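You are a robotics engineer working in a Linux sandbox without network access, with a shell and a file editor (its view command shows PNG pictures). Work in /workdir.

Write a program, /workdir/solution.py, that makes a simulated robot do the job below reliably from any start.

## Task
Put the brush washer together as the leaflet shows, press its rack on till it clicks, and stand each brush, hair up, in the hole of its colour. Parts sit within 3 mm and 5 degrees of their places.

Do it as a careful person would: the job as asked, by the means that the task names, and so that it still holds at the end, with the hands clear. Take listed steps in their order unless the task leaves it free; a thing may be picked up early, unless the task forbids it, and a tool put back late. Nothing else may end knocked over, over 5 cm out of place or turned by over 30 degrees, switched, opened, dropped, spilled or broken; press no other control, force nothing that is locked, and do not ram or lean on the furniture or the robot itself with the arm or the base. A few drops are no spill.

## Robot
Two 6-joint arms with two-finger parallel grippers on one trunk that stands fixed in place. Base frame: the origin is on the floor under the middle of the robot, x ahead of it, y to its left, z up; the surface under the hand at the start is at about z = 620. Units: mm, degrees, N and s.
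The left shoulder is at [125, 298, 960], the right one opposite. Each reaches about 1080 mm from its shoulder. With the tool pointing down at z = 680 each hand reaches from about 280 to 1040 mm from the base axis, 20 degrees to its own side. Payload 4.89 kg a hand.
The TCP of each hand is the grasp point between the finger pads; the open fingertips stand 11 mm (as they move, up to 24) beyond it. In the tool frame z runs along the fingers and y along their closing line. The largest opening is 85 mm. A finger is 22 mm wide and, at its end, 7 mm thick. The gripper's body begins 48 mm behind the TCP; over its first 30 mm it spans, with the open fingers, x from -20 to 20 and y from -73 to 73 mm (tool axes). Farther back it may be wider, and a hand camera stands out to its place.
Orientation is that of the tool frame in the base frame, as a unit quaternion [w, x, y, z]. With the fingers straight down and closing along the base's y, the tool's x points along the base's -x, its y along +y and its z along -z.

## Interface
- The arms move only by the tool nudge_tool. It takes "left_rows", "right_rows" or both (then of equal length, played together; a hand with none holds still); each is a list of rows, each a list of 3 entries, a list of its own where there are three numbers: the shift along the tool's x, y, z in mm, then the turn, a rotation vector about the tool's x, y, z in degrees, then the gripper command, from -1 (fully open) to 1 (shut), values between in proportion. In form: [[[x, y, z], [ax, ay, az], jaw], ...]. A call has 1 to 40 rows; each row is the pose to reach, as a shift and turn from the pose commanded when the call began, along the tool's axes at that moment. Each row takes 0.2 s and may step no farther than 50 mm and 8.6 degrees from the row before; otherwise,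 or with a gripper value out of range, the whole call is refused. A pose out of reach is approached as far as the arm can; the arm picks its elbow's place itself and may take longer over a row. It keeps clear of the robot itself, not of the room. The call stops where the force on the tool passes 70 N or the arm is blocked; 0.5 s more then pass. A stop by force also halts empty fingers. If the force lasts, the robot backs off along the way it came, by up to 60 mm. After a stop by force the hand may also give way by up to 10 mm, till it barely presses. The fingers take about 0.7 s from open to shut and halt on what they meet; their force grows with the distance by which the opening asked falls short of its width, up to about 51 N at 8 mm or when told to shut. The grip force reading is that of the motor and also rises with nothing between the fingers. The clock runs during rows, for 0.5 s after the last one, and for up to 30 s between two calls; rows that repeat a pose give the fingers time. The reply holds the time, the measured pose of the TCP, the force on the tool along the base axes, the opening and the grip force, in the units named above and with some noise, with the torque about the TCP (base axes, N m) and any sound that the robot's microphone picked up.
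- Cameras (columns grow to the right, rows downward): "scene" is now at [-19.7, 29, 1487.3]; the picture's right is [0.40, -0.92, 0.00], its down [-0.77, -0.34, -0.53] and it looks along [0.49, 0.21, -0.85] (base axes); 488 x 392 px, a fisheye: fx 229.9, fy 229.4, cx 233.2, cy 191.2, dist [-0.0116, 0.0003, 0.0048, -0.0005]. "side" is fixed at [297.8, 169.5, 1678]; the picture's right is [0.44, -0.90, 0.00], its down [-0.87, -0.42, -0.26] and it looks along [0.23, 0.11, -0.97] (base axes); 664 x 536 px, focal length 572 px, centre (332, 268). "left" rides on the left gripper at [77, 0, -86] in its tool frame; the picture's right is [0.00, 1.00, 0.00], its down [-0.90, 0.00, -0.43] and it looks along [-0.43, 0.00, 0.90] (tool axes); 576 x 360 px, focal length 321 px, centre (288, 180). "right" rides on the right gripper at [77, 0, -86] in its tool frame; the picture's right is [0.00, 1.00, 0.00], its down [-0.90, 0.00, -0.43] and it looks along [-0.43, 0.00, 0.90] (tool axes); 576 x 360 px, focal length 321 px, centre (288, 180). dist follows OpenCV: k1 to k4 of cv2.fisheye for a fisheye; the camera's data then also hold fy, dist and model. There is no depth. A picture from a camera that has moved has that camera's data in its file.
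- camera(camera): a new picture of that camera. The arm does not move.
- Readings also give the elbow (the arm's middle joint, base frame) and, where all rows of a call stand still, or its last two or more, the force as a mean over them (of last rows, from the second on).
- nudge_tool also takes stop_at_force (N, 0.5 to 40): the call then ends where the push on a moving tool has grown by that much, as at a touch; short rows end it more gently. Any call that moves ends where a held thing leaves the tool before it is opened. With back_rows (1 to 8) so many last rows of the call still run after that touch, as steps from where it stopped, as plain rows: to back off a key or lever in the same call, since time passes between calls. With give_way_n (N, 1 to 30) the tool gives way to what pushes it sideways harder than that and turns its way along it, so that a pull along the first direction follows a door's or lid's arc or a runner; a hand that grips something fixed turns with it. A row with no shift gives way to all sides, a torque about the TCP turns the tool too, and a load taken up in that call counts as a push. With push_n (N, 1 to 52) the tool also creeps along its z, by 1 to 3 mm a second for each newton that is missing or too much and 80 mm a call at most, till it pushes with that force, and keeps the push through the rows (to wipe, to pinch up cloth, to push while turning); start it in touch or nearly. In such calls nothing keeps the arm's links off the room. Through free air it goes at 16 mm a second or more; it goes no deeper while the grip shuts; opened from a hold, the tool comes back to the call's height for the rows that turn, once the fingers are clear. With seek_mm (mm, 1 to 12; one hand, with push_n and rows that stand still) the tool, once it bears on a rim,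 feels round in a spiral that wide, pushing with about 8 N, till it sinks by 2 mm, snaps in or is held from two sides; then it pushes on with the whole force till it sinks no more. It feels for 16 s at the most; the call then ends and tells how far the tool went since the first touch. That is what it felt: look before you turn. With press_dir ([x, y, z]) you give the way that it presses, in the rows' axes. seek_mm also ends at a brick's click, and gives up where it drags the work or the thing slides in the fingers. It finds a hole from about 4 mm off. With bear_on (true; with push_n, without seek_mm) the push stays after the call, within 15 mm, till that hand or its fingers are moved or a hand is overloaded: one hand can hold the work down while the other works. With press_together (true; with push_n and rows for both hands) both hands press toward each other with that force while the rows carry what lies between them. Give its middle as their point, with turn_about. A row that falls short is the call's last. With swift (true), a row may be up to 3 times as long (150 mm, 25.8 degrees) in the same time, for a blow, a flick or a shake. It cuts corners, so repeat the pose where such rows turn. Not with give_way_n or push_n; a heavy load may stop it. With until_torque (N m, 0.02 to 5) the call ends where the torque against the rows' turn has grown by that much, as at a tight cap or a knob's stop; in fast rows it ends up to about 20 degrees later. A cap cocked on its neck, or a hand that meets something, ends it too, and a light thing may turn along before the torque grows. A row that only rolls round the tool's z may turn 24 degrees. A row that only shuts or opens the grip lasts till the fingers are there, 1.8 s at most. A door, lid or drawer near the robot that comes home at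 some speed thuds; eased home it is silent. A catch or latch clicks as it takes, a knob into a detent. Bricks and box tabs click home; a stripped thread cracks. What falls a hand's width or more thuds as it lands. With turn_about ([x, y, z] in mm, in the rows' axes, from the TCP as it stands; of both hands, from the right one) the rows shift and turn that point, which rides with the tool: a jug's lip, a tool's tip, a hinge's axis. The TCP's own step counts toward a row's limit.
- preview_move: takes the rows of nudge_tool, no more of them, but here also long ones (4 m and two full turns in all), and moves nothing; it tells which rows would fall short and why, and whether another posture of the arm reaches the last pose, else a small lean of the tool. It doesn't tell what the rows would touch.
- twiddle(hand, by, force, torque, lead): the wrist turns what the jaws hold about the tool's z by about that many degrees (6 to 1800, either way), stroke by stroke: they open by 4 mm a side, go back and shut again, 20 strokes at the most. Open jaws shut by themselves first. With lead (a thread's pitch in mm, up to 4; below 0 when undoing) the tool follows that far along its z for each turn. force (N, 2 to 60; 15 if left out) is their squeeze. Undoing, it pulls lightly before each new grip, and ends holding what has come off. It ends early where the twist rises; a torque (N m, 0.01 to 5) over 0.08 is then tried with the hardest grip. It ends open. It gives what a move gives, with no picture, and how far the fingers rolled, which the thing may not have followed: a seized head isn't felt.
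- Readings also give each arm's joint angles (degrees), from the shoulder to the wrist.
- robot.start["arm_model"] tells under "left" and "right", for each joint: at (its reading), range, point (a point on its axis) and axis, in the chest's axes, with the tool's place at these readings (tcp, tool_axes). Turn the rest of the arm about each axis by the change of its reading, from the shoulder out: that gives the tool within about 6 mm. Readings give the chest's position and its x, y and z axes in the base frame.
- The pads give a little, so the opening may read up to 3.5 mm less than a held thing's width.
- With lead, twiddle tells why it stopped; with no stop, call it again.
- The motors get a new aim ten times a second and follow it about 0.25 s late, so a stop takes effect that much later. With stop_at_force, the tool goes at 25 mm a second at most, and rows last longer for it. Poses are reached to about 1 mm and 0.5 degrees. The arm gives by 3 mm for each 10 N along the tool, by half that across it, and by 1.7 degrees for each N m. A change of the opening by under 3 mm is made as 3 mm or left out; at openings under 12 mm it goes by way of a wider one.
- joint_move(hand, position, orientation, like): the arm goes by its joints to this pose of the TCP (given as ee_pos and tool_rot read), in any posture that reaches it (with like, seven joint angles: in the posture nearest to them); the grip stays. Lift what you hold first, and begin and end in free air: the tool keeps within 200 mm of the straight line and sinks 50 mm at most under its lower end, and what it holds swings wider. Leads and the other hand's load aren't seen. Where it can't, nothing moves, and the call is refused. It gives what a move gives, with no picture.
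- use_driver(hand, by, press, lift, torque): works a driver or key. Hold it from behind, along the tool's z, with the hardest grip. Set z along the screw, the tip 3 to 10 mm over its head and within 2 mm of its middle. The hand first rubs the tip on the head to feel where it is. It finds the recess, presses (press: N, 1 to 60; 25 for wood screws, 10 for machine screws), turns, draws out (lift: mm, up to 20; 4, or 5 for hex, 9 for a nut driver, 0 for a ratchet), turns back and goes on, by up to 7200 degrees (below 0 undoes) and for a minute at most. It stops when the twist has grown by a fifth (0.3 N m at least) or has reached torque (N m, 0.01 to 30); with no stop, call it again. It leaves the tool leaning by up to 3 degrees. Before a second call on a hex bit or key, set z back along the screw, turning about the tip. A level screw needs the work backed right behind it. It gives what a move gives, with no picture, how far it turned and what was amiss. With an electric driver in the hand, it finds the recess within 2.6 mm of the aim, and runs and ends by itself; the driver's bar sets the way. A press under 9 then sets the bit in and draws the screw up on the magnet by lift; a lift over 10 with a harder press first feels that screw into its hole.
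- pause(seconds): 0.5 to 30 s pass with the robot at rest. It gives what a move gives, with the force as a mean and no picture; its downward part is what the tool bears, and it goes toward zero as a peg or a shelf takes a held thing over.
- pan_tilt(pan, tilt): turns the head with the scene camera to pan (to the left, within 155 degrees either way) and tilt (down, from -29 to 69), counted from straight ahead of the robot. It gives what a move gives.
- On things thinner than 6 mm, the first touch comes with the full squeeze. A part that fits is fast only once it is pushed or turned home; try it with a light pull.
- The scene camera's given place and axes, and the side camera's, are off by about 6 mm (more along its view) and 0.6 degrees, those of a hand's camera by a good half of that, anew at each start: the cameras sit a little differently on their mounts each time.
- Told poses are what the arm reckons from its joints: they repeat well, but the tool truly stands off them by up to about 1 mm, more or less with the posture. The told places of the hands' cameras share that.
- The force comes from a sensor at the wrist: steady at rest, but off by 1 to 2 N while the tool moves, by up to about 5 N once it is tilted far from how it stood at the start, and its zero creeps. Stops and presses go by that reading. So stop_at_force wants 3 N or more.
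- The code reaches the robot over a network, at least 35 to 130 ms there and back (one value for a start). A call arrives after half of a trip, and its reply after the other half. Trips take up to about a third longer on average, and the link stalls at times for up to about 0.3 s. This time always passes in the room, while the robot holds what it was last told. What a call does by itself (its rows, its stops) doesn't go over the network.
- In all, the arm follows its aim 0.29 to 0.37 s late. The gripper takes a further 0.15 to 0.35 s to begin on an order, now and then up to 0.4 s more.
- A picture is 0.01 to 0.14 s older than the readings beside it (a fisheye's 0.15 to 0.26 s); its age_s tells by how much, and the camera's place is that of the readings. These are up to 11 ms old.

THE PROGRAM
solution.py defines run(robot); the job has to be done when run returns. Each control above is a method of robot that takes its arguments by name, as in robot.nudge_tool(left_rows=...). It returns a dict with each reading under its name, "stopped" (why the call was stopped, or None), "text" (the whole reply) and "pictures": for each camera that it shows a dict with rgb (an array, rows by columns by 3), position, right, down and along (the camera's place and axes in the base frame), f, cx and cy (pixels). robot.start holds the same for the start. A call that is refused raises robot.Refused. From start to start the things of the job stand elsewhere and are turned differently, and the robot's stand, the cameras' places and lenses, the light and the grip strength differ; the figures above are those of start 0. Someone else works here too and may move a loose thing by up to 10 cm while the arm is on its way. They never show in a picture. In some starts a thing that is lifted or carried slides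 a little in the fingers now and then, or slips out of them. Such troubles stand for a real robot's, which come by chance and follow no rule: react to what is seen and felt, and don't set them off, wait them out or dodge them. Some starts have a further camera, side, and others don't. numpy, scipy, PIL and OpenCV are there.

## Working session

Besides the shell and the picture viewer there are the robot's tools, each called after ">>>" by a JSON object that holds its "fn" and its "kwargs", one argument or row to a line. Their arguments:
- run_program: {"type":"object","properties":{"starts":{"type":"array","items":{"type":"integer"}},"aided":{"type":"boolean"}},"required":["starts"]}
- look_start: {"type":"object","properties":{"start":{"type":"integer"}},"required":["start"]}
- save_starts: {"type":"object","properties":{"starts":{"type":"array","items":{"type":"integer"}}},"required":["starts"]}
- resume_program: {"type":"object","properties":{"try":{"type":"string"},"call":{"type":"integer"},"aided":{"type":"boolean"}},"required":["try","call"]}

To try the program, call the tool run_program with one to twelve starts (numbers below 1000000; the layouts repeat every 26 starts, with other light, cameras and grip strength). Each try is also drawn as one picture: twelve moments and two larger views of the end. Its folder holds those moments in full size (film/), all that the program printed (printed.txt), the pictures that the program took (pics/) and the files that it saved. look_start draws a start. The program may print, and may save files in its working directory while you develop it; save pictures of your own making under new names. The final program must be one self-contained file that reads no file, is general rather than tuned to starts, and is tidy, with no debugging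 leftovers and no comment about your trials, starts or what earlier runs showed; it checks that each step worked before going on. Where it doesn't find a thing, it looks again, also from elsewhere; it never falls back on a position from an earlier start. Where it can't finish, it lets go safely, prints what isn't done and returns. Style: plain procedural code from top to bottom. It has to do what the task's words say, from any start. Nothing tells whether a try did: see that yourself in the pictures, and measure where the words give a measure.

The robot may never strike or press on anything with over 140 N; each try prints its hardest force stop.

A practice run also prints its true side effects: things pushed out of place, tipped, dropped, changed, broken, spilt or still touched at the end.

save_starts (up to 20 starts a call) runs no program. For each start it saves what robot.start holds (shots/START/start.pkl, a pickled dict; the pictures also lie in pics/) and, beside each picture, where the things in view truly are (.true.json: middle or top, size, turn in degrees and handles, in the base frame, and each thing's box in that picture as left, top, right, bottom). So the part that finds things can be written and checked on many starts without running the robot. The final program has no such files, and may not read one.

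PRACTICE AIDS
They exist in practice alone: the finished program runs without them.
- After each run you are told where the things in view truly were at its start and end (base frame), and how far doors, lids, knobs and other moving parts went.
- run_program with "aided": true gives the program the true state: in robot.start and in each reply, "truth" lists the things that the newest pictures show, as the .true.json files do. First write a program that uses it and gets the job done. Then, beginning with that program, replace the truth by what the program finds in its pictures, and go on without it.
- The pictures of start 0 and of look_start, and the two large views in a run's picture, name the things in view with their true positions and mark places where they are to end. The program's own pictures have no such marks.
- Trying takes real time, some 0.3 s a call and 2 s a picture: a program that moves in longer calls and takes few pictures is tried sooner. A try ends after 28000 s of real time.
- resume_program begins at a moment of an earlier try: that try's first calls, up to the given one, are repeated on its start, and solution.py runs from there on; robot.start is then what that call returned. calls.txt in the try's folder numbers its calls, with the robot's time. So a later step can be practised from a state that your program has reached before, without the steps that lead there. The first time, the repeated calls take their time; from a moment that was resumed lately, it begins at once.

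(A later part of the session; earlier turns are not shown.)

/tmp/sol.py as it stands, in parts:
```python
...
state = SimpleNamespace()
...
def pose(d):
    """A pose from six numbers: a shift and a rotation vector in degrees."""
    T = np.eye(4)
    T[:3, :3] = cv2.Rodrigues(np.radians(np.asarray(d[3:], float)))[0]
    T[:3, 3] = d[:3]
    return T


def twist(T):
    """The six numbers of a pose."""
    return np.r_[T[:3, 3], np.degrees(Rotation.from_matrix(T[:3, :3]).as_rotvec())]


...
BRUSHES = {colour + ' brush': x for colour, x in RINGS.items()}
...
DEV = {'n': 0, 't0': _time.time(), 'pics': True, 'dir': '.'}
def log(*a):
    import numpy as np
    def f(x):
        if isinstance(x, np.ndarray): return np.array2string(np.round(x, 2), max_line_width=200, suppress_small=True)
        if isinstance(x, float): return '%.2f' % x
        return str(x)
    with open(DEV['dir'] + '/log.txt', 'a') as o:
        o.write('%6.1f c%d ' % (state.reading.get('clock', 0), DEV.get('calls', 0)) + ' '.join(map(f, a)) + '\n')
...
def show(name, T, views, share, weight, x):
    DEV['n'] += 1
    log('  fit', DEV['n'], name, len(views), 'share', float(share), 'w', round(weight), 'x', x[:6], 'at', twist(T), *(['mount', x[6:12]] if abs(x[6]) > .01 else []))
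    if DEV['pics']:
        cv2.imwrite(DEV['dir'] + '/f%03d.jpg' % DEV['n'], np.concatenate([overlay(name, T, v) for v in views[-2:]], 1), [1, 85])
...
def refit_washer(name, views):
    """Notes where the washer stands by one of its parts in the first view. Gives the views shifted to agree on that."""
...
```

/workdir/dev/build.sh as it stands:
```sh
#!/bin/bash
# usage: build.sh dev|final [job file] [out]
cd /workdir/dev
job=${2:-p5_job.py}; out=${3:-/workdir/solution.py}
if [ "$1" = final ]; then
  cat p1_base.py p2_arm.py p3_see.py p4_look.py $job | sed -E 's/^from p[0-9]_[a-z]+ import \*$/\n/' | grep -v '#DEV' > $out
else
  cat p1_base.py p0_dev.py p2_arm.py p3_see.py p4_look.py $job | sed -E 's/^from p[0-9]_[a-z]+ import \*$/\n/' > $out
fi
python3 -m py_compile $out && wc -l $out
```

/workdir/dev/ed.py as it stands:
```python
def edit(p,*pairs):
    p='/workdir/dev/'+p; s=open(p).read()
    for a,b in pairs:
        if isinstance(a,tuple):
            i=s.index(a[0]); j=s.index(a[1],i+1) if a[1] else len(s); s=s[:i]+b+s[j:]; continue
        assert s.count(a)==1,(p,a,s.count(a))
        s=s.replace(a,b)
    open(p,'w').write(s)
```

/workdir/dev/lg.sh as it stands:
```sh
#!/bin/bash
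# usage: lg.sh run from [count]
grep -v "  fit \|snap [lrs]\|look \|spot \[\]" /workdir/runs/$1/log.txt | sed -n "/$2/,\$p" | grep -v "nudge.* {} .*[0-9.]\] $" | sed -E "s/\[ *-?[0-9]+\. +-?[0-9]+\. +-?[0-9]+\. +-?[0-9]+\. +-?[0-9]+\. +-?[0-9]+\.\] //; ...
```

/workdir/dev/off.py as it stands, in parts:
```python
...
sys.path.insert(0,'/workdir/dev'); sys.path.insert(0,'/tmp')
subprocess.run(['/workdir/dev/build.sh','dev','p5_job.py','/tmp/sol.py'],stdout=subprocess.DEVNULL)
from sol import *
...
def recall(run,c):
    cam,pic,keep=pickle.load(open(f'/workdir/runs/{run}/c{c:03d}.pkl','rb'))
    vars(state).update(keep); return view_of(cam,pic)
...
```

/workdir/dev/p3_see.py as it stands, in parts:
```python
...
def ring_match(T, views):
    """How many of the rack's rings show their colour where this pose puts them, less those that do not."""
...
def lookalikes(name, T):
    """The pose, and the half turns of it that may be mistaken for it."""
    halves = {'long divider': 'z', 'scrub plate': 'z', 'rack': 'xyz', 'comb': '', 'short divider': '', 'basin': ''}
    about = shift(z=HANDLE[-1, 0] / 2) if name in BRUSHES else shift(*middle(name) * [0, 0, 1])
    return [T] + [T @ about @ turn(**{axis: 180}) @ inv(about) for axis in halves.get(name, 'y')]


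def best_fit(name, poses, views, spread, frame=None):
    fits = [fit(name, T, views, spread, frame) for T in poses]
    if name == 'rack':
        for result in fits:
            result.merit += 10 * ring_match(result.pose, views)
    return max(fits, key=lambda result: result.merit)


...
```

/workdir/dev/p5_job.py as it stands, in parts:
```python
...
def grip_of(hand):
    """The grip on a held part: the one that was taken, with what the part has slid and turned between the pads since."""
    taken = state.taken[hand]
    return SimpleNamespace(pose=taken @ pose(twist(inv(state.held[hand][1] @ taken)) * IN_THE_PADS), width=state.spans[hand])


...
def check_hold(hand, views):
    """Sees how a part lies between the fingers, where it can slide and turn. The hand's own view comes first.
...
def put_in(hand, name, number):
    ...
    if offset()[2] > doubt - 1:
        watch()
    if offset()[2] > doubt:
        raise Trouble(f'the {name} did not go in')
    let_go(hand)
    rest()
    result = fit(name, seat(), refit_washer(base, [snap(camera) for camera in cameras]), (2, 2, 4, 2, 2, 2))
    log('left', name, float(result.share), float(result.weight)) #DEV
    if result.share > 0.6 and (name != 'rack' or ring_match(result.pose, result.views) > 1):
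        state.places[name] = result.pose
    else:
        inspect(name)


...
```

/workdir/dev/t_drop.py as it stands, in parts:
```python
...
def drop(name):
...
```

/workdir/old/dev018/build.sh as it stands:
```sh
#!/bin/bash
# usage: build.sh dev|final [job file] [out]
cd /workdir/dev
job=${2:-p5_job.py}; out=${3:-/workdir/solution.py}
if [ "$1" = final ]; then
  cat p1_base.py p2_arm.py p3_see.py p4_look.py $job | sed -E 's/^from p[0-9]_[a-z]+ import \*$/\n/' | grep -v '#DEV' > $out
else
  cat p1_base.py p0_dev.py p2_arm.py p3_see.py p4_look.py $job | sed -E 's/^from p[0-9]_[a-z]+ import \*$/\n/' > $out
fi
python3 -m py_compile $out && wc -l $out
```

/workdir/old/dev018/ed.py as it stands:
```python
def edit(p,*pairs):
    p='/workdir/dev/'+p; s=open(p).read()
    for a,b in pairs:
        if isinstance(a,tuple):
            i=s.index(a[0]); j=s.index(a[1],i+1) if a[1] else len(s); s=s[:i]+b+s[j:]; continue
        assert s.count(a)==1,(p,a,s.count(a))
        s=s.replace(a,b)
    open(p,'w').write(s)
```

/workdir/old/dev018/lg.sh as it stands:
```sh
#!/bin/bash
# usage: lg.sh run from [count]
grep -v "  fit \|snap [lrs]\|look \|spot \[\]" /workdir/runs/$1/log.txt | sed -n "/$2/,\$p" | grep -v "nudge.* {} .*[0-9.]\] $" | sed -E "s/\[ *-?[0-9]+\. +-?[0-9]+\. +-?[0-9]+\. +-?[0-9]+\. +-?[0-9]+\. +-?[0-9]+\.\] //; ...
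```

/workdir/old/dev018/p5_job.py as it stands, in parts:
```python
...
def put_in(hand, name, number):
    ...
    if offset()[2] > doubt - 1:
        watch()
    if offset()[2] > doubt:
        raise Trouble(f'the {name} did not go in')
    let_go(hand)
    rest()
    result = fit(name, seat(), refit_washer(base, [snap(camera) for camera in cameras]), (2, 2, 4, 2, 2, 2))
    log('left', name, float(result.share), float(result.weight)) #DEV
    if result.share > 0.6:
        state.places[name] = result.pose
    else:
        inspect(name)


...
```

```bash
cd /workdir/dev; cat > e1.py <<'E'
from ed import edit
edit('p3_see.py',
('''def best_fit(name, poses''','''def right_way_round(name, T, views):
    """The pose as it is, or for the rack that half turn of it which its rings show."""
    return max(lookalikes(name, T), key=lambda U: ring_match(U, views)) if name == 'rack' else T


def best_fit(name, poses'''))
edit('p5_job.py',
('''    if name == 'rack':
        turned = max(lookalikes(name, result.pose), key=lambda T: ring_match(T, views))
        state.taken[hand], result.pose = inv(turned) @ result.pose @ state.taken[hand], turned
    state.held[hand] = name, inv(result.views[0].holder) @ result.pose
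''','''    T = right_way_round(name, result.pose, result.views)
    state.taken[hand] = inv(T) @ result.pose @ state.taken[hand]
    state.held[hand] = name, inv(result.views[0].holder) @ T
'''),
('''    if result.share > 0.6 and (name != 'rack' or ring_match(result.pose, result.views) > 1):
        state.places[name] = result.pose
''','''    if result.share > 0.6:
        state.places[name] = right_way_round(name, result.pose, result.views)
'''))
E
python3 e1.py; cat > a_.py <<'E'
from off import *
import re
DEV['pics']=False
for run,cs in (('025_start148',[309]),('025_start175',[465,466]),('025_start175',[470,471]),('025_start175',[227,228]),('021_start106',[380,381]),('021_start106',[405,406]),('021_start106',[585,586]),('022_start139',[119,120]),('022_start139',[475,476]),('022_start142',[98,99]),('022_start141',[256,257]),('021_start108',[416,417]),('023_start147',[309]),('023_start147',[210])):
    views=[recall(run,c) for c in cs]; hand=views[0].camera
    name,H=state.held[hand]; state.taken={hand:inv(H)}
    t=time.time()
    if len(views)>1: views=refit_washer('rack' if name in BRUSHES else 'basin',views)
    ok=check_hold(hand,views)
    print(run,cs,name,ok,twist(state.held[hand][1]@inv(H)),'%.1fs'%(time.time()-t), twist(grip_of(hand).pose@state.held[hand][1]))
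E
timeout 400 python3 a_.py; grep "hold?" /tmp/off/log.txt
```

```text
025_start148 [309] rack True [40.79 -0.53 27.83  0.32 -0.05 -0.57] 0.8s [-0.    0.46 -0.   -0.08  0.    0.65]
025_start175 [465, 466] green brush True [-0.89  0.25  1.23  0.01 -0.37  0.03] 0.8s [-0.   -0.19 -0.    0.03  0.   -0.02]
025_start175 [470, 471] green brush True [-0.52 -0.13 -0.57 -0.11  0.34 -0.12] 0.7s [ 0.   -0.21  0.   -0.16 -0.    0.01]
025_start175 [227, 228] comb True [-3.03 -0.05  7.83 -0.25 -4.01 -0.18] 2.0s [-0.   -0.18  0.   -0.29  0.   -0.1 ]
021_start106 [380, 381] red brush True [-0.82  0.02 -2.72 -0.03  5.2   0.04] 0.8s [-0.    0.12  0.    0.05  0.   -0.01]
021_start106 [405, 406] red brush True [ -8.81   0.18 -11.53   0.03  10.92  -0.04] 0.8s [-0.    0.06  0.   -0.05 -0.    0.01]
021_start106 [585, 586] green brush True [-0.14  0.03 -1.71  0.14  0.48 -0.12] 0.1s [-0.   -0.35  0.   -0.18  0.   -0.01]
022_start139 [119, 120] short divider True [-0.13  0.51 13.64  0.05 -0.25  0.15] 1.2s [ 0.    0.46 -0.   -0.05 -0.   -0.15]
022_start139 [475, 476] green brush True [ 0.45 -0.04 -0.18 -0.04 -0.08  0.04] 0.8s [ 0.    0.07  0.    0.06 -0.   -0.  ]
022_start142 [98, 99] short divider True [ 0.14  0.31 15.18  0.03 -0.27  0.03] 1.3s [ 0.    0.28 -0.   -0.03 -0.   -0.03]
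022_start141 [256, 257] rack True [-1.48  0.09  4.55 -0.08  9.34  0.11] 1.7s [-0.   -0.09 -0.   -0.01  0.   -0.14]
021_start108 [416, 417] green brush True [-0.06  0.14 -2.76 -0.02  0.38  0.02] 0.1s [ 0.    0.2   0.    0.03  0.   -0.  ]
023_start147 [309] rack True [-3.08  0.    1.87  0.    0.12 -0.03] 0.8s [-0.01  0.01  0.    0.02  0.03 -0.  ]
023_start147 [210] green brush True [-3.14  0.62 -2.32 -0.03  8.29  0.04] 0.3s [-0.   -0.53 -0.    0.03 -0.   -0.03]
 895.1 c0 hold? rack 1.00 52.00
1358.4 c0 hold? green brush 0.83 21.05
1363.7 c0 hold? green brush 0.80 19.22
 643.8 c0 hold? comb 0.96 92.91
1073.3 c0 hold? red brush 0.94 29.12
1146.0 c0 hold? red brush 0.83 29.87
1685.2 c0 hold? green brush 0.90 29.54
 332.4 c0 hold? short divider 0.89 36.09
1333.5 c0 hold? green brush 0.80 22.80
 265.7 c0 hold? short divider 0.97 39.34
 620.0 c0 hold? rack 0.97 68.60
 996.9 c0 hold? green brush 0.96 30.33
 996.7 c0 hold? rack 0.96 46.61
 618.6 c0 hold? green brush 0.89 7.33
```

```bash
cd /workdir; dev/build.sh dev
```

```text
1976 /workdir/solution.py
```

>>> {"fn": "run_program", "kwargs": {
  "starts": [203,204,205,206,196,199]
}}

```text
start 203: the program ran to its end; ended at 1008 s after 411 calls; force stops 0; side effects: none; picture: runs/026_start203/film.png
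truly, at the start (base frame, mm): long divider middle [718.0, 240.0, 672.0], turned 180.0 degrees; short divider middle [633.0, 240.0, 672.0], turned -90.0 degrees; scrub plate middle [644.0, 406.0, 670.0], turned 158.0 degrees; wiper comb middle [515.0, 182.0, 644.0], turned 44.0 degrees; flat wash brush middle [605.0, -271.0, 649.0], turned -90.0 degrees; stippling brush middle [605.0, -209.0, 649.0], turned -90.0 degrees; pointed brush middle [605.0, -331.0, 649.0], turned -90.0 degrees; brush rack middle [619.0, -403.0, 646.0], turned 176.0 degrees; brush basin middle [638.0, 0.0, 664.0], turned -90.0 degrees; washer parts board middle [638.0, 0.0, 635.0], turned -90.0 degrees
truly, at the end (base frame, mm): long divider middle [609.0, -2.0, 674.0], turned -90.0 degrees; short divider middle [609.0, -51.0, 674.0], turned -90.0 degrees; scrub plate middle [608.0, 54.0, 675.0], turned -90.0 degrees; wiper comb middle [609.0, 45.0, 702.0], turned 90.0 degrees; flat wash brush middle [722.0, 51.0, 740.0], turned -79.0 degrees; stippling brush middle [721.0, 0.0, 740.0], turned -101.0 degrees; pointed brush middle [719.0, -53.0, 740.0], turned -79.0 degrees; brush rack middle [722.0, 0.0, 667.0], turned -90.0 degrees
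truly, parts that move: top plan chest drawer slides from 0 (shut) to 613 (open) mm: 0 at the start, 0 to 0 on the way, 0 at the end; second plan chest drawer slides from 0 (shut) to 613 (open) mm: 0 at the start, 0 to 0 on the way, 0 at the end; third plan chest drawer slides from 0 (shut) to 613 (open) mm: 0 at the start, 0 to 0 on the way, 0 at the end
The washer is assembled and the brushes stand in it.

start 204: the program ran to its end; ended at 1173 s after 444 calls; force stops 0; side effects: none; picture: runs/026_start204/film.png
truly, at the start (base frame, mm): long divider middle [718.0, 440.0, 672.0], turned 180.0 degrees; short divider middle [633.0, 440.0, 672.0], turned -90.0 degrees; scrub plate middle [573.0, 604.0, 670.0], turned -107.0 degrees; wiper comb middle [741.0, 619.0, 644.0], turned 36.0 degrees; flat wash brush middle [606.0, -71.0, 649.0], turned -90.0 degrees; stippling brush middle [605.0, -9.0, 649.0], turned -90.0 degrees; pointed brush middle [606.0, -131.0, 649.0], turned -90.0 degrees; brush rack middle [822.0, -133.0, 644.0], turned 159.0 degrees; brush basin middle [638.0, 200.0, 664.0], turned -90.0 degrees; washer parts board middle [638.0, 200.0, 635.0], turned -90.0 degrees
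truly, at the end (base frame, mm): long divider middle [609.0, 197.0, 674.0], turned -90.0 degrees; short divider middle [609.0, 148.0, 674.0], turned 90.0 degrees; scrub plate middle [608.0, 253.0, 675.0], turned -90.0 degrees; wiper comb middle [609.0, 245.0, 702.0], turned 90.0 degrees; flat wash brush middle [721.0, 252.0, 740.0], turned -79.0 degrees; stippling brush middle [719.0, 197.0, 740.0], turned -102.0 degrees; pointed brush middle [722.0, 149.0, 740.0], turned -79.0 degrees; brush rack middle [722.0, 200.0, 667.0], turned -90.0 degrees
truly, parts that move: top plan chest drawer slides from 0 (shut) to 613 (open) mm: 0 at the start, 0 to 0 on the way, 0 at the end; second plan chest drawer slides from 0 (shut) to 613 (open) mm: 0 at the start, 0 to 0 on the way, 0 at the end; third plan chest drawer slides from 0 (shut) to 613 (open) mm: 0 at the start, 0 to 0 on the way, 0 at the end
The washer is assembled and the brushes stand in it.

start 205: the program ran to its end; ended at 1189 s after 430 calls; force stops 0; side effects: none; picture: runs/026_start205/film.png
truly, at the start (base frame, mm): long divider middle [818.0, 340.0, 672.0], turned 180.0 degrees; short divider middle [733.0, 340.0, 672.0], turned -90.0 degrees; scrub plate middle [784.0, 481.0, 670.0], turned 81.0 degrees; wiper comb middle [593.0, 308.0, 644.0], turned 175.0 degrees; flat wash brush middle [705.0, -171.0, 649.0], turned -90.0 degrees; stippling brush middle [705.0, -109.0, 649.0], turned -90.0 degrees; pointed brush middle [705.0, -231.0, 649.0], turned -90.0 degrees; brush rack middle [952.0, -189.0, 643.0], turned -25.0 degrees; brush basin middle [738.0, 100.0, 664.0], turned -90.0 degrees; washer parts board middle [738.0, 100.0, 635.0], turned -90.0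 degrees; brush washer leaflet middle [1030.0, 143.0, 753.0], turned -88.0 degrees
truly, at the end (base frame, mm): long divider middle [709.0, 97.0, 674.0], turned -90.0 degrees; short divider middle [709.0, 48.0, 674.0], turned 90.0 degrees; scrub plate middle [709.0, 154.0, 675.0], turned -91.0 degrees; wiper comb middle [710.0, 145.0, 702.0], turned 90.0 degrees; flat wash brush middle [821.0, 152.0, 740.0], turned -79.0 degrees; stippling brush middle [821.0, 98.0, 740.0], turned -102.0 degrees; pointed brush middle [820.0, 46.0, 740.0], turned -80.0 degrees; brush rack middle [822.0, 99.0, 667.0], turned -90.0 degrees
truly, parts that move: top plan chest drawer slides from 0 (shut) to 613 (open) mm: 0 at the start, 0 to 0 on the way, 0 at the end; second plan chest drawer slides from 0 (shut) to 613 (open) mm: 0 at the start, 0 to 0 on the way, 0 at the end; third plan chest drawer slides from 0 (shut) to 613 (open) mm: 0 at the start, 0 to 0 on the way, 0 at the end
Trying again, since the rack slipped out of the fingers.
The washer is assembled and the brushes stand in it.

start 206: the program ran to its end; ended at 1041 s after 426 calls; force stops 0; side effects: none; picture: runs/026_start206/film.png
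truly, at the start (base frame, mm): long divider middle [718.0, 190.0, 672.0], turned 180.0 degrees; short divider middle [633.0, 190.0, 672.0], turned -90.0 degrees; scrub plate middle [667.0, 364.0, 670.0], turned -11.0 degrees; wiper comb middle [691.0, 82.0, 644.0], turned 87.0 degrees; flat wash brush middle [605.0, -321.0, 649.0], turned -90.0 degrees; stippling brush middle [605.0, -259.0, 649.0], turned -90.0 degrees; pointed brush middle [605.0, -381.0, 649.0], turned -90.0 degrees; brush rack middle [821.0, -327.0, 644.0], turned 9.0 degrees; brush basin middle [638.0, -50.0, 664.0], turned -90.0 degrees; washer parts board middle [638.0, -50.0, 635.0], turned -90.0 degrees
truly, at the end (base frame, mm): long divider middle [608.0, -52.0, 674.0], turned -90.0 degrees; short divider middle [608.0, -101.0, 674.0], turned 90.0 degrees; scrub plate middle [609.0, 4.0, 675.0], turned -90.0 degrees; wiper comb middle [609.0, -5.0, 702.0], turned -90.0 degrees; flat wash brush middle [720.0, 1.0, 740.0], turned -79.0 degrees; stippling brush middle [721.0, -51.0, 740.0], turned -101.0 degrees; pointed brush middle [724.0, -105.0, 740.0], turned -79.0 degrees; brush rack middle [721.0, -50.0, 667.0], turned -90.0 degrees
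truly, parts that move: top plan chest drawer slides from 0 (shut) to 613 (open) mm: 0 at the start, 0 to 0 on the way, 0 at the end; second plan chest drawer slides from 0 (shut) to 613 (open) mm: 0 at the start, 0 to 0 on the way, 0 at the end; third plan chest drawer slides from 0 (shut) to 613 (open) mm: 0 at the start, 0 to 0 on the way, 0 at the end
Trying again, since the comb slipped out of the fingers.
The washer is assembled and the brushes stand in it.

start 196: the program ran to its end; ended at 1975 s after 687 calls; force stops 0; side effects: none; picture: runs/026_start196/film.png
truly, at the start (base frame, mm): long divider middle [768.0, 290.0, 672.0], turned 180.0 degrees; short divider middle [683.0, 290.0, 672.0], turned -90.0 degrees; scrub plate middle [754.0, 464.0, 670.0], turned 144.0 degrees; wiper comb middle [605.0, 204.0, 644.0], turned 100.0 degrees; flat wash brush middle [655.0, -221.0, 649.0], turned -90.0 degrees; stippling brush middle [655.0, -159.0, 649.0], turned -90.0 degrees; pointed brush middle [655.0, -281.0, 649.0], turned -90.0 degrees; brush rack middle [850.0, -280.0, 646.0], turned 0.0 degrees; brush basin middle [688.0, 50.0, 664.0], turned -90.0 degrees; washer parts board middle [688.0, 50.0, 635.0], turned -90.0 degrees
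truly, at the end (base frame, mm): long divider middle [660.0, 48.0, 674.0], turned -90.0 degrees; short divider middle [660.0, -1.0, 674.0], turned -90.0 degrees; scrub plate middle [658.0, 105.0, 675.0], turned -89.0 degrees; wiper comb middle [659.0, 95.0, 702.0], turned 90.0 degrees; flat wash brush middle [771.0, 103.0, 740.0], turned -78.0 degrees; stippling brush middle [771.0, 51.0, 740.0], turned -101.0 degrees; pointed brush middle [775.0, 0.0, 740.0], turned -78.0 degrees; brush rack middle [772.0, 51.0, 667.0], turned -90.0 degrees
truly, parts that move: top plan chest drawer slides from 0 (shut) to 613 (open) mm: 0 at the start, 0 to 0 on the way, 0 at the end; second plan chest drawer slides from 0 (shut) to 613 (open) mm: 0 at the start, 0 to 0 on the way, 0 at the end; third plan chest drawer slides from 0 (shut) to 613 (open) mm: 0 at the start, 0 to 0 on the way, 0 at the end
Trying again, since the scrub plate was no longer where it had been.
Trying again, since the rack slipped out of the fingers.
Trying again, since the rack slipped out of the fingers.
Trying again, since the rack slipped out of the fingers.
The washer is assembled and the brushes stand in it.

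start 199: the program ran to its end; ended at 2535 s after 683 calls; force stops 0; side effects: none; picture: runs/026_start199/film.png
truly, at the start (base frame, mm): long divider middle [301.0, 714.0, 672.0], turned -135.0 degrees; short divider middle [241.0, 653.0, 672.0], turned -45.0 degrees; scrub plate middle [174.0, 815.0, 670.0], turned -9.0 degrees; wiper comb middle [262.0, 538.0, 644.0], turned -46.0 degrees; flat wash brush middle [583.0, 273.0, 649.0], turned -45.0 degrees; stippling brush middle [540.0, 317.0, 649.0], turned -45.0 degrees; pointed brush middle [626.0, 231.0, 649.0], turned -45.0 degrees; brush rack middle [664.0, 420.0, 646.0], turned -39.0 degrees
truly, at the end (base frame, mm): long divider middle [396.0, 465.0, 674.0], turned -45.0 degrees; short divider middle [431.0, 430.0, 674.0], turned 135.0 degrees; scrub plate middle [356.0, 504.0, 675.0], turned -45.0 degrees; wiper comb middle [362.0, 498.0, 702.0], turned -45.0 degrees; flat wash brush middle [582.0, 273.0, 649.0], turned -46.0 degrees; stippling brush middle [540.0, 316.0, 649.0], turned -45.0 degrees; pointed brush middle [626.0, 231.0, 649.0], turned -45.0 degrees; brush rack middle [474.0, 546.0, 667.0], turned -45.0 degrees; dryer switch middle [565.0, -733.0, 798.0], slid to 0.0 (shut 0.0, open 12.0); hair dryer middle [548.0, -773.0, 778.0], turned -135.0 degrees
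truly, parts that move: top plan chest drawer slides from 0 (shut) to 613 (open) mm: 0 at the start, 0 to 0 on the way, 0 at the end; second plan chest drawer slides from 0 (shut) to 613 (open) mm: 0 at the start, 0 to 0 on the way, 0 at the end; third plan chest drawer slides from 0 (shut) to 613 (open) mm: 0 at the start, 0 to 0 on the way, 0 at the end; dryer switch slides from 0 (shut) to 12 (open) mm: 0 at the start, 0 to 0 on the way, 0 at the end
Trying again, since the short divider slipped out of the fingers.
Trying again, since the red brush was not gripped.
Trying again, since the red brush was not gripped.
Trying again, since the red brush was not gripped.
Trying again, since the red brush was not gripped.
Trying again, since the red brush was not gripped.
Trying again, since the red brush was not gripped.
Trying again, since the red brush was not gripped.
Trying again, since the red brush was not gripped.
Trying again, since the red brush was not gripped.
Trying again, since the red brush was not gripped.
Stopping, since the red brush could not be put in its place.
Not in place: red brush, yellow brush, green brush.
```

```bash
cd /workdir; dev/lg.sh 026_start199 "===== red" 70 220
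```

```text
1733.3 c462 ===== red brush
1733.3 c462 seated? red brush [-217.44 -322.97 -5.38 -0.14 87.76 -0. ]
1749.1 c467 inspect red brush 1 0.91 [-134.36 -264.04 9.95 0.66 88.84 -0.61]
1767.6 c471 inspect red brush 2 0.97 [-129.67 -270.1 19.7 0.06 90.21 -0.07]
1767.6 c471 seated? red brush [-212.8 -322.46 5.1 -0.07 90.43 -0.11]
1767.6 c471 pick red brush left 13.10 [-14.15 0. 162.28 160.38 0. 81.72] 27
1789.3 c478 nudge left 10 F6 off 0.50 0.10 [-0.2 0.4 0.5] 26.80 
1791.2 c479 nudge left 6 F4 off 1.00 0.20 [-1. -0.2 -0.1] 26.80 
1791.2 c479 arrived [-0.3 0.87 0.44 0.13 0.09 0.06]
1796.9 c482 TROUBLE the red brush was not gripped
1801.9 c483 nudge left 21 F25 off 0.40 0.20 [-0.8 -0.1 -0.5] 26.80 
1801.9 c483 seated? red brush [-212.8 -322.46 5.1 -0.07 90.43 -0.11]
1829.3 c489 inspect red brush 1 0.94 [-129.1 -269.68 22.03 -0.98 93.55 0.97]
1847.3 c493 inspect red brush 2 0.98 [-130.08 -268.57 19.59 0.61 89.96 -0.66]
1847.3 c493 seated? red brush [-213.22 -320.92 4.99 0.5 90.18 -0.68]
1847.3 c493 pick red brush left 13.67 [-16.98 0. 164.34 160.38 0. 81.72] 27
1868.1 c500 nudge left 10 F6 off 0.60 0.10 [-0.7 0.5 -0.6] 27.20 
1870.0 c501 nudge left 6 F4 off 0.70 0.10 [-0.9 1.3 0.4] 27.20 
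1870.0 c501 arrived [ 0.57 -0.2 -0.31 0.06 -0.11 -0.03]
1875.5 c504 TROUBLE the red brush was not gripped
1880.5 c505 nudge left 21 F25 off 0.40 0.00 [-0.8 0.1 -0.8] 26.80 
1880.5 c505 seated? red brush [-213.22 -320.92 4.99 0.5 90.18 -0.68]
1908.4 c511 inspect red brush 1 1.00 [-128.95 -269.11 22.41 -0.8 93.92 0.84]
1926.9 c515 inspect red brush 2 1.00 [-130.03 -267.79 19.66 0.98 89.93 -1.04]
1926.9 c515 seated? red brush [-213.16 -320.15 5.05 0.87 90.15 -1.06]
1926.9 c515 pick red brush left 14.34 [-14.15 0. 162.28 160.38 0. 81.72] 27
1948.2 c522 nudge left 10 F6 off 0.30 0.40 [-0.2 -0.3 -0.2] 27.20 
1950.2 c523 nudge left 6 F4 off 0.40 0.20 [-0.4 0.3 0.5] 27.20 
1950.2 c523 arrived [-0.08 0.4 -0.01 -0.03 -0.16 0.16]
1955.7 c526 TROUBLE the red brush was not gripped
1960.6 c527 nudge left 21 F25 off 0.60 0.00 [-0.2 -0.9 -0.7] 26.80 
1960.6 c527 seated? red brush [-213.16 -320.15 5.05 0.87 90.15 -1.06]
1988.8 c533 inspect red brush 1 0.94 [-129.27 -268.5 21.68 -0.27 92.98 0.3 ]
2007.2 c537 inspect red brush 2 0.98 [-130.31 -267.27 19.28 1.15 89.89 -1.19]
2007.2 c537 seated? red brush [-213.44 -319.63 4.68 1.03 90.11 -1.22]
2007.2 c537 pick red brush left 16.08 [-12.37 0. 164.37 166.3 0. 68.88] 27
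2028.6 c544 nudge left 10 F6 off 0.60 0.20 [-1.1 0. 0.3] 27.20 
2030.6 c545 nudge left 6 F4 off 0.40 0.20 [-0.4 0.2 0. ] 27.20 
2030.6 c545 arrived [-0.26 0.22 0.12 -0.07 -0.13 -0.05]
2036.2 c548 TROUBLE the red brush was not gripped
2041.4 c549 nudge left 22 F25 off 0.50 0.00 [-1.8 0.1 -0.2] 26.80 
2041.4 c549 seated? red brush [-213.44 -319.63 4.68 1.03 90.11 -1.22]
2069.6 c555 inspect red brush 1 0.97 [-129.02 -268.5 22.55 -0.55 93.79 0.62]
2087.6 c559 inspect red brush 2 1.00 [-130.23 -267.18 19.72 1.15 89.93 -1.18]
2087.6 c559 seated? red brush [-213.36 -319.54 5.11 1.03 90.15 -1.21]
2087.6 c559 pick red brush left 13.93 [-14.15 0. 162.28 160.38 0. 81.72] 27
2108.6 c566 nudge left 10 F6 off 0.50 0.20 [-0.7 0.3 0.4] 27.20 
2110.6 c567 nudge left 6 F4 off 0.40 0.20 [-1.3 0.4 0.2] 27.20 
2110.6 c567 arrived [-0.07 0.33 0.19 -0.13 0.14 -0.07]
2116.0 c570 TROUBLE the red brush was not gripped
2121.2 c571 nudge left 22 F25 off 0.90 0.00 [-1.1 0.1 -0.7] 26.80 
2121.2 c571 seated? red brush [-213.36 -319.54 5.11 1.03 90.15 -1.21]
2148.9 c577 inspect red brush 1 0.90 [-129.61 -268.46 21.59 -0.27 92.93 0.31]
2167.4 c581 inspect red brush 2 0.98 [-130.38 -267.66 19.74 1.04 89.91 -1.09]
2167.4 c581 seated? red brush [-213.51 -320.02 5.13 0.92 90.13 -1.11]
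2167.4 c581 pick red brush left 16.98 [-11.73 0. 174.12 160.38 0. 81.72] 27
2188.6 c588 nudge left 10 F6 off 0.40 0.30 [-1.1 -0.5 -0.4] 27.20 
2190.5 c589 nudge left 6 F4 off 0.60 0.20 [-1.1 0. 0. ] 27.20 
2190.5 c589 arrived [-0.61 -0.05 0.13 -0.13 -0.15 -0.03]
2195.8 c592 TROUBLE the red brush was not gripped
2201.0 c593 nudge left 22 F25 off 0.70 0.00 [-1.4 0.4 -0.7] 26.80 
2201.0 c593 seated? red brush [-213.51 -320.02 5.13 0.92 90.13 -1.11]
2229.1 c599 inspect red brush 1 1.00 [-129.05 -268.68 21.6 -0.31 93.17 0.35]
2247.6 c603 inspect red brush 2 0.98 [-130.13 -267.37 19.23 1.12 90. -1.16]
2247.6 c603 seated? red brush [-213.27 -319.73 4.62 1. 90.22 -1.19]
2247.6 c603 pick red brush left 15.43 [-12.37 0. 164.37 166.3 0. 68.88] 18
2268.8 c610 nudge left 10 F6 off 0.10 0.10 [-1.9 0.7 0.7] 17.70 
2270.8 c611 nudge left 6 F4 off 0.70 0.10 [-1.4 0.4 0.1] 17.70 
2270.8 c611 arrived [ 0.47 -0.06 -0.54 -0.02 0.01 0.05]
2276.1 c614 TROUBLE the red brush was not gripped
```

```bash
cd /workdir; dev/lg.sh 026_start196 "===== rack" 110 200 | grep -v "seated?"
```

```text
 993.2 c348 ===== rack
1010.1 c353 inspect rack 1 0.94 [ 163.25 -299.1 18.06 -0.07 -127.19 127.05]
1025.2 c357 inspect rack 2 0.96 [ 163.04 -299.14 18.02 90.13 -0.15 0.12]
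1025.2 c357 pick rack right 23.69 [ 0. 2.54 31. -0. -127.28 127.28] 80
1056.3 c363 nudge right 10 F6 off 0.40 0.30 [-0.8 0.4 0.3] 80.40 
1061.0 c364 nudge right 18 F4 off 2.00 0.30 [-0.2 0.6 0.7] 80.40 stopped in row 18
1061.9 c365 arrived [ 0.18 0.09 1.45 -0.17 0.1 0.26]
1066.7 c367 nudge right 10 F30 off 0.70 0.10 [-0.4 0.1 -1.5] 62.00 
1066.7 c368 hold? rack 0.96 26.00
1066.7 c368 hold rack [ 0.07 0.13 -0.02 0. 0.19 -0.31]
1066.7 c368 goal rack 2 22.12 [ 94. -275. 16.85 69.28 69.28 69.28]
1066.7 c368 way right 4 25
1090.5 c371 hold? rack 1.00 26.00
1090.5 c371 hold rack [ 0.04 0.18 -0.03 0. -0.09 -0.28]
1095.0 c373 nudge right 8 F5 off 0.50 0.50 [-0.7 0.3 -0.8] 62.00 
1097.7 c374 nudge right 25 F4 off 13.00 0.30 [-0.1 0.6 0.2] 62.00 stopped in row 10
1097.7 c374 stood [-0.31 0.87 0.14 -0.16 0.29 -0. ]
1111.2 c381 inspect rack 1 0.97 [ 94.41 -275.51 18.19 68.97 69.59 69.43]
1133.1 c386 inspect rack 2 0.98 [ 94.38 -275.32 18.1 69.35 69.38 69.45]
1133.1 c386 pick rack right 19.59 [ 4.43 6.1 31. -34.65 -106.65 106.65] 80
1165.8 c393 nudge right 10 F6 off 0.70 0.20 [-0.3 0. 0. ] 80.40 
1167.7 c394 nudge right 6 F4 off 0.70 0.20 [-0.2 0. 0.1] 80.40 
1167.7 c394 arrived [-0.42 -0.43 -0.3 0.01 0.12 -0.19]
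1172.5 c396 nudge right 11 F30 off 0.40 0.10 [-0.3 -0.3 -1.8] 62.00 
1172.5 c397 hold? rack 1.00 23.00
1172.5 c397 hold rack [ 0.3 0.14 0.15 -0.13 0.01 0.22]
1172.5 c397 goal rack 1 14.17 [ 109.5 -248.15 75. 90.73 -52.38 90.73]
1172.5 c397 way right 5 25
1185.8 c398 nudge right 40 {} off 84.40 31.60 [-0.9 0.3 -0.2] 0.00 stopped in row 28: the held thing left the tool; the commanded pose is now the measured one
1185.8 c398 TROUBLE the rack slipped out of the fingers
1189.1 c399 nudge right 13 F25 off 0.60 0.00 [-0.6 0.6 -0.2] 0.00 
1196.1 c403 spot [('rac', 0.92), ('rac', 0.92), ('rac', 0.77), ('rac', 0.77)]
1201.1 c406 inspect rack 1 1.00 [ 330.77 -273.69 8.84 85.37 33.75 34.11]
1217.5 c410 inspect rack 2 1.00 [ 330.88 -273.78 9. -40.32 102. -101.76]
1235.5 c414 inspect rack 3 0.93 [ 330.88 -273.86 8.91 -40.24 101.91 -101.85]
1235.5 c414 pick rack right 18.20 [ 4.43 -6.1 31. 34.65 -106.65 -106.65] 80
1268.7 c421 nudge right 10 F6 off 0.20 0.20 [-0.9 0.8 -0.4] 80.40 
1270.6 c422 nudge right 6 F4 off 0.20 0.30 [-0.9 0.8 -0.2] 80.40 
1270.6 c422 arrived [ 0.17 0.06 -0.17 0.06 0.29 -0.11]
1275.2 c424 nudge right 11 F30 off 0.40 0.20 [-1.1 0.7 -1.8] 62.00 
1275.2 c425 hold? rack 1.00 24.00
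1275.2 c425 hold rack [-0.08 0.21 0.07 0.14 -0.12 -0.08]
1275.2 c425 goal rack 1 10.93 [ 140.5 -326.85 75. -46.72 -80.93 -46.72]
1275.2 c425 way right 4 25
1296.5 c429 hold? rack 1.00 26.00
1296.5 c429 hold rack [ 0.12 0.16 0.07 0.03 -0.29 -0.08]
1300.7 c431 nudge right 7 F5 off 0.40 0.20 [-0.7 0.7 -0.9] 62.00 
1303.6 c432 nudge right 25 F4 off 12.90 0.20 [-0.7 1.1 0.1] 62.00 stopped in row 11
1303.6 c432 stood [ 0.97 -0.01 0.13 0.01 -0.16 0.02]
1316.4 c439 inspect rack 1 1.00 [ 140.54 -326.79 75.61 -90.65 52.34 90.43]
1327.1 c442 inspect rack 2 0.99 [ 140.49 -326.74 75.78 -90.74 52.29 90.63]
1327.1 c442 pick rack right 11.41 [ -4.31 0. 53.94 171.19 0. 55.62] 52
1348.3 c448 nudge right 10 F6 off 0.80 0.30 [-0.7 -0.3 -0.3] 52.40 
1350.2 c449 nudge right 6 F4 off 0.60 0.20 [-0.9 -0.1 -0.4] 52.40 
1350.2 c449 arrived [-0.15 -0.49 -0.23 0.08 0.14 0.03]
1354.7 c451 nudge right 10 F30 off 0.30 0.20 [-0.6 -0.4 -2.1] 34.00 
1354.7 c452 hold? rack 0.98 42.00
1354.7 c452 hold rack [-0.25 0.09 -0.17 -0.05 -0.47 -0.01]
1354.7 c452 goal rack 1 6.02 [ 125. -300. 0. -0. -0. -90.]
1354.7 c452 way right 4 25
1370.3 c454 nudge right 16 {} off 11.00 12.00 [-0.7 -0.1 0. ] 0.00 stopped in row 12: the held thing left the tool; the commanded pose is now the measured one
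1370.3 c454 TROUBLE the rack slipped out of the fingers
1374.2 c455 nudge right 16 F25 off 0.20 0.10 [-0.4 -0.4 -0.9] 0.00 
1380.3 c459 spot [('rac', 0.97), ('rac', 0.97), ('rac', 0.71), ('rac', 0.71)]
1388.9 c462 inspect rack 1 0.95 [ 175.1 -307.24 17.32 -64.82 86.42 -80.52]
1411.0 c467 inspect rack 2 0.97 [ 175. -307.23 17.12 -64.59 86.58 -80.41]
1411.0 c467 pick rack right 16.84 [ 6.78 -9.33 31. -86.76 -28.19 28.19] 80
1443.9 c474 nudge right 10 F6 off 0.80 0.20 [-0.9 0.7 0.1] 80.40 
1445.8 c475 nudge right 6 F4 off 0.50 0.30 [-0.7 0.6 -0.2] 80.40 
1445.8 c475 arrived [-0.41 -0.24 0.14 -0.02 0.19 -0.26]
1449.9 c477 nudge right 11 F30 off 11.70 0.20 [-0.9 0.6 -0.6] 40.80 stopped in row 9: the held thing left the tool; the commanded pose is now the measured one
1449.9 c477 TROUBLE the rack slipped out of the fingers
1455.5 c478 nudge right 24 F25 off 0.50 0.00 [-0.7 0.8 -0.7] 0.00 
1462.3 c482 spot [('rac', 0.96), ('rac', 0.96)]
1470.1 c485 inspect rack 1 0.95 [ 174.93 -306.62 17.44 -65.45 85.74 -79.59]
1492.0 c490 inspect rack 2 0.97 [ 174.85 -306.45 17.3 -65.18 85.94 -79.47]
1492.0 c490 pick rack right 17.22 [ 4.43 -6.1 31. 34.65 -106.65 -106.65] 71
1512.1 c496 nudge right 10 F6 off 0.60 0.20 [-0.8 0.3 0. ] 71.20 
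1514.0 c497 nudge right 6 F4 off 0.80 0.30 [-0.7 0.6 0. ] 71.20 
1514.0 c497 arrived [ 0.74 0.12 -0.24 0.05 0.26 0.1 ]
1519.2 c499 nudge right 11 F30 off 0.70 0.10 [-0.6 0.8 -1.9] 62.00 
1519.2 c500 hold? rack 0.96 24.00
1519.2 c500 hold rack [ 0.37 0.08 -0.02 -0.08 -0.42 0.08]
1519.2 c500 goal rack 1 10.93 [ 156. -325. 75. 0. -90. -0.]
1519.2 c500 way right 4 25
1540.2 c504 hold? rack 1.00 25.00
1540.2 c504 hold rack [-0.01 0.17 0.55 0.02 -0.04 0.04]
1544.3 c506 nudge right 7 F5 off 0.30 0.20 [-0.2 1.1 -1.2] 62.00 
1547.0 c507 nudge right 25 F4 off 12.80 0.20 [-0.6 1. 0.2] 62.00 stopped in row 10
1547.0 c507 stood [ 0.78 -0.39 -0.02 0.19 -0.05 -0. ]
1561.4 c514 inspect rack 1 0.99 [ 156.31 -324.34 75.56 0.4 -90.41 0.19]
1571.9 c517 inspect rack 2 0.98 [ 156.08 -324.45 75.81 0.4 -90.2 0.27]
1571.9 c517 pick rack right 9.95 [ -2.23 0. 63.64 -0. -144. -0. ] 43
1586.9 c523 nudge right 10 F6 off 0.50 0.20 [-1.4 0.5 -0.1] 42.80 
1588.8 c524 nudge right 6 F4 off 0.40 0.20 [-1.2 0.5 -0.3] 42.80 
1588.8 c524 arrived [ 0.24 0.16 -0.22 0.14 -0.07 -0.11]
1593.5 c526 nudge right 11 F30 off 0.70 0.10 [-0.8 0.9 -1.7] 34.00 
1593.5 c527 hold? rack 0.95 40.00
1593.5 c527 hold rack [ 0.18 0.11 -0.23 -0.11 -0.25 0.09]
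```

```bash
cd /workdir; grep -n "c48[01] " runs/026_start199/log.txt | cut -c1-200; cat > /tmp/j.py <<'E'
import glob,re,numpy as np
for f in sorted(glob.glob('/workdir/runs/0[12][0-9]_start*/log.txt')):
    if int(f.split('/')[-2][:3])<18: continue
    L=open(f).read().split('\n'); o=[]; n=0
    for i,l in enumerate(L):
        m=re.match(r'\s*(\S+) c\d+ pick ([a-z ]+) (left|right) \S+ \[(.*)\] (\S+)',l)
        if m: last=m
        if "'stop_at_force': 30" in l:
            n+=1; t0=float(l.split()[0]); o.append(last[2][:2]+('' if last[2]!='rack' else str(int(float(last[5])))))
        if 'slipped' in l: o[-1]+='!!(%.0fs %s)'%(float(l.split()[0])-t0,np.array(last[4].split(),float)[:3].round().astype(int).tolist())
        m=re.match(r'\s*\S+ (c\d+) hold ([a-z ]+) \[(.*)\]',l)
        if m and 'brush' not in m[2]:
            x=np.array(m[3].split(),float)
            if np.linalg.norm(x[:3])>6 and np.abs(x[3:]).max()<60 or 5<abs(x[4])<60: o[-1]+='~%d'%np.linalg.norm(x[:3])
    print(f.split('/')[-2],' '.join(o))
E
python3 /tmp/j.py
```

```text
1097:1793.2 c480 nudge left 3 {} off 0.40 0.20 [-1.3  0.3  0.5] 12.30 [ -11.   52.   91.  111.   71. -152.] 
1098:1795.2 c481 nudge left 3 {} off 0.30 0.40 [-0.3  0.1  0.2] 26.80 [ -12.   52.   91.  111.   71. -152.] 
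018_start0 lo sh sc co ra80 ra52 re ye gr
018_start1 lo sh sc co ra80 ra52 re ye gr
018_start16 lo sh sc!!(2s [0, 26, 53]) sc co co ra80 ra52 re ye gr
018_start7 lo sh sc co ra80 ra52~13 ra52 re ye gr
021_start106 lo sh sc co ra80 ra52 re re re ye gr
021_start108 lo sh sc co ra80 ra52 re ye gr
021_start114 lo sh sc co ra80 ra43 re ye gr
021_start119 lo sh!!(2s [0, 0, 53]) sh sc co ra80 ra80 ra52 re ye gr
021_start124 lo sh sc co ra80 ra52 re ye gr
021_start129 lo!!(2s [35, 0, 53]) lo sh sc co co ra80 ra52 re ye gr
022_start135 lo sh sc co ra80 ra52 re ye gr
022_start136 lo sh sc co ra80 ra52 re ye gr
022_start139 lo sh~13 sc!!(2s [0, 26, 53]) sc co ra80!!(0s [-51, 2, 31]) ra80 ra52 re ye gr
022_start141 lo sh sc co ra80 ra52~4 re ye gr
022_start142 lo sh~15 sc co ra80 ra52 re ye gr
022_start143 lo sh sc co ra80 ra52 re ye gr
023_start138 lo sh
023_start144 lo sh gr sc co ra80 ra80 ra52 re ye gr
023_start147 lo sh sc gr co ra80 ra52 re ye gr
023_start149 lo sh sc co!!(30s [26, 23, 15])
025_start133 lo sh sc co ra80 ra52 re ye gr
025_start148 lo sh sc!!(14s [0, 26, 53]) sc~2 co ra80 ra52~23 ra52 re ye gr
025_start164 lo sh gr sc sc co!!(0s [18, 0, 26]) co ra80 ra52 re ye gr
025_start175 lo sh sc co~8 ra80!!(21s [-4, 6, 31]) ra43 ra52 re ye gr
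026_start196 lo sh gr sc sc sc co ra80 ra80!!(13s [4, 6, 31]) ra80 ra52!!(16s [-4, 0, 54]) ra80!!(0s [7, -9, 31]) ra71 ra43 re ye gr
026_start199 lo sh!!(2s [-1, 0, 53]) sh sc gr co ra80~18 ra52
026_start203 lo~19 sh sc co ra80 ra52 re ye gr
026_start204 lo sh sc co ra80 ra52~11 ra52 re ye gr
026_start205 lo sh~29 sc co~14 ra80!!(30s [-1, 2, 31]) ra80 ra52 re ye gr
026_start206 lo sh~15 sc co!!(0s [18, 0, 30]) co ra80 ra52 re ye gr
```

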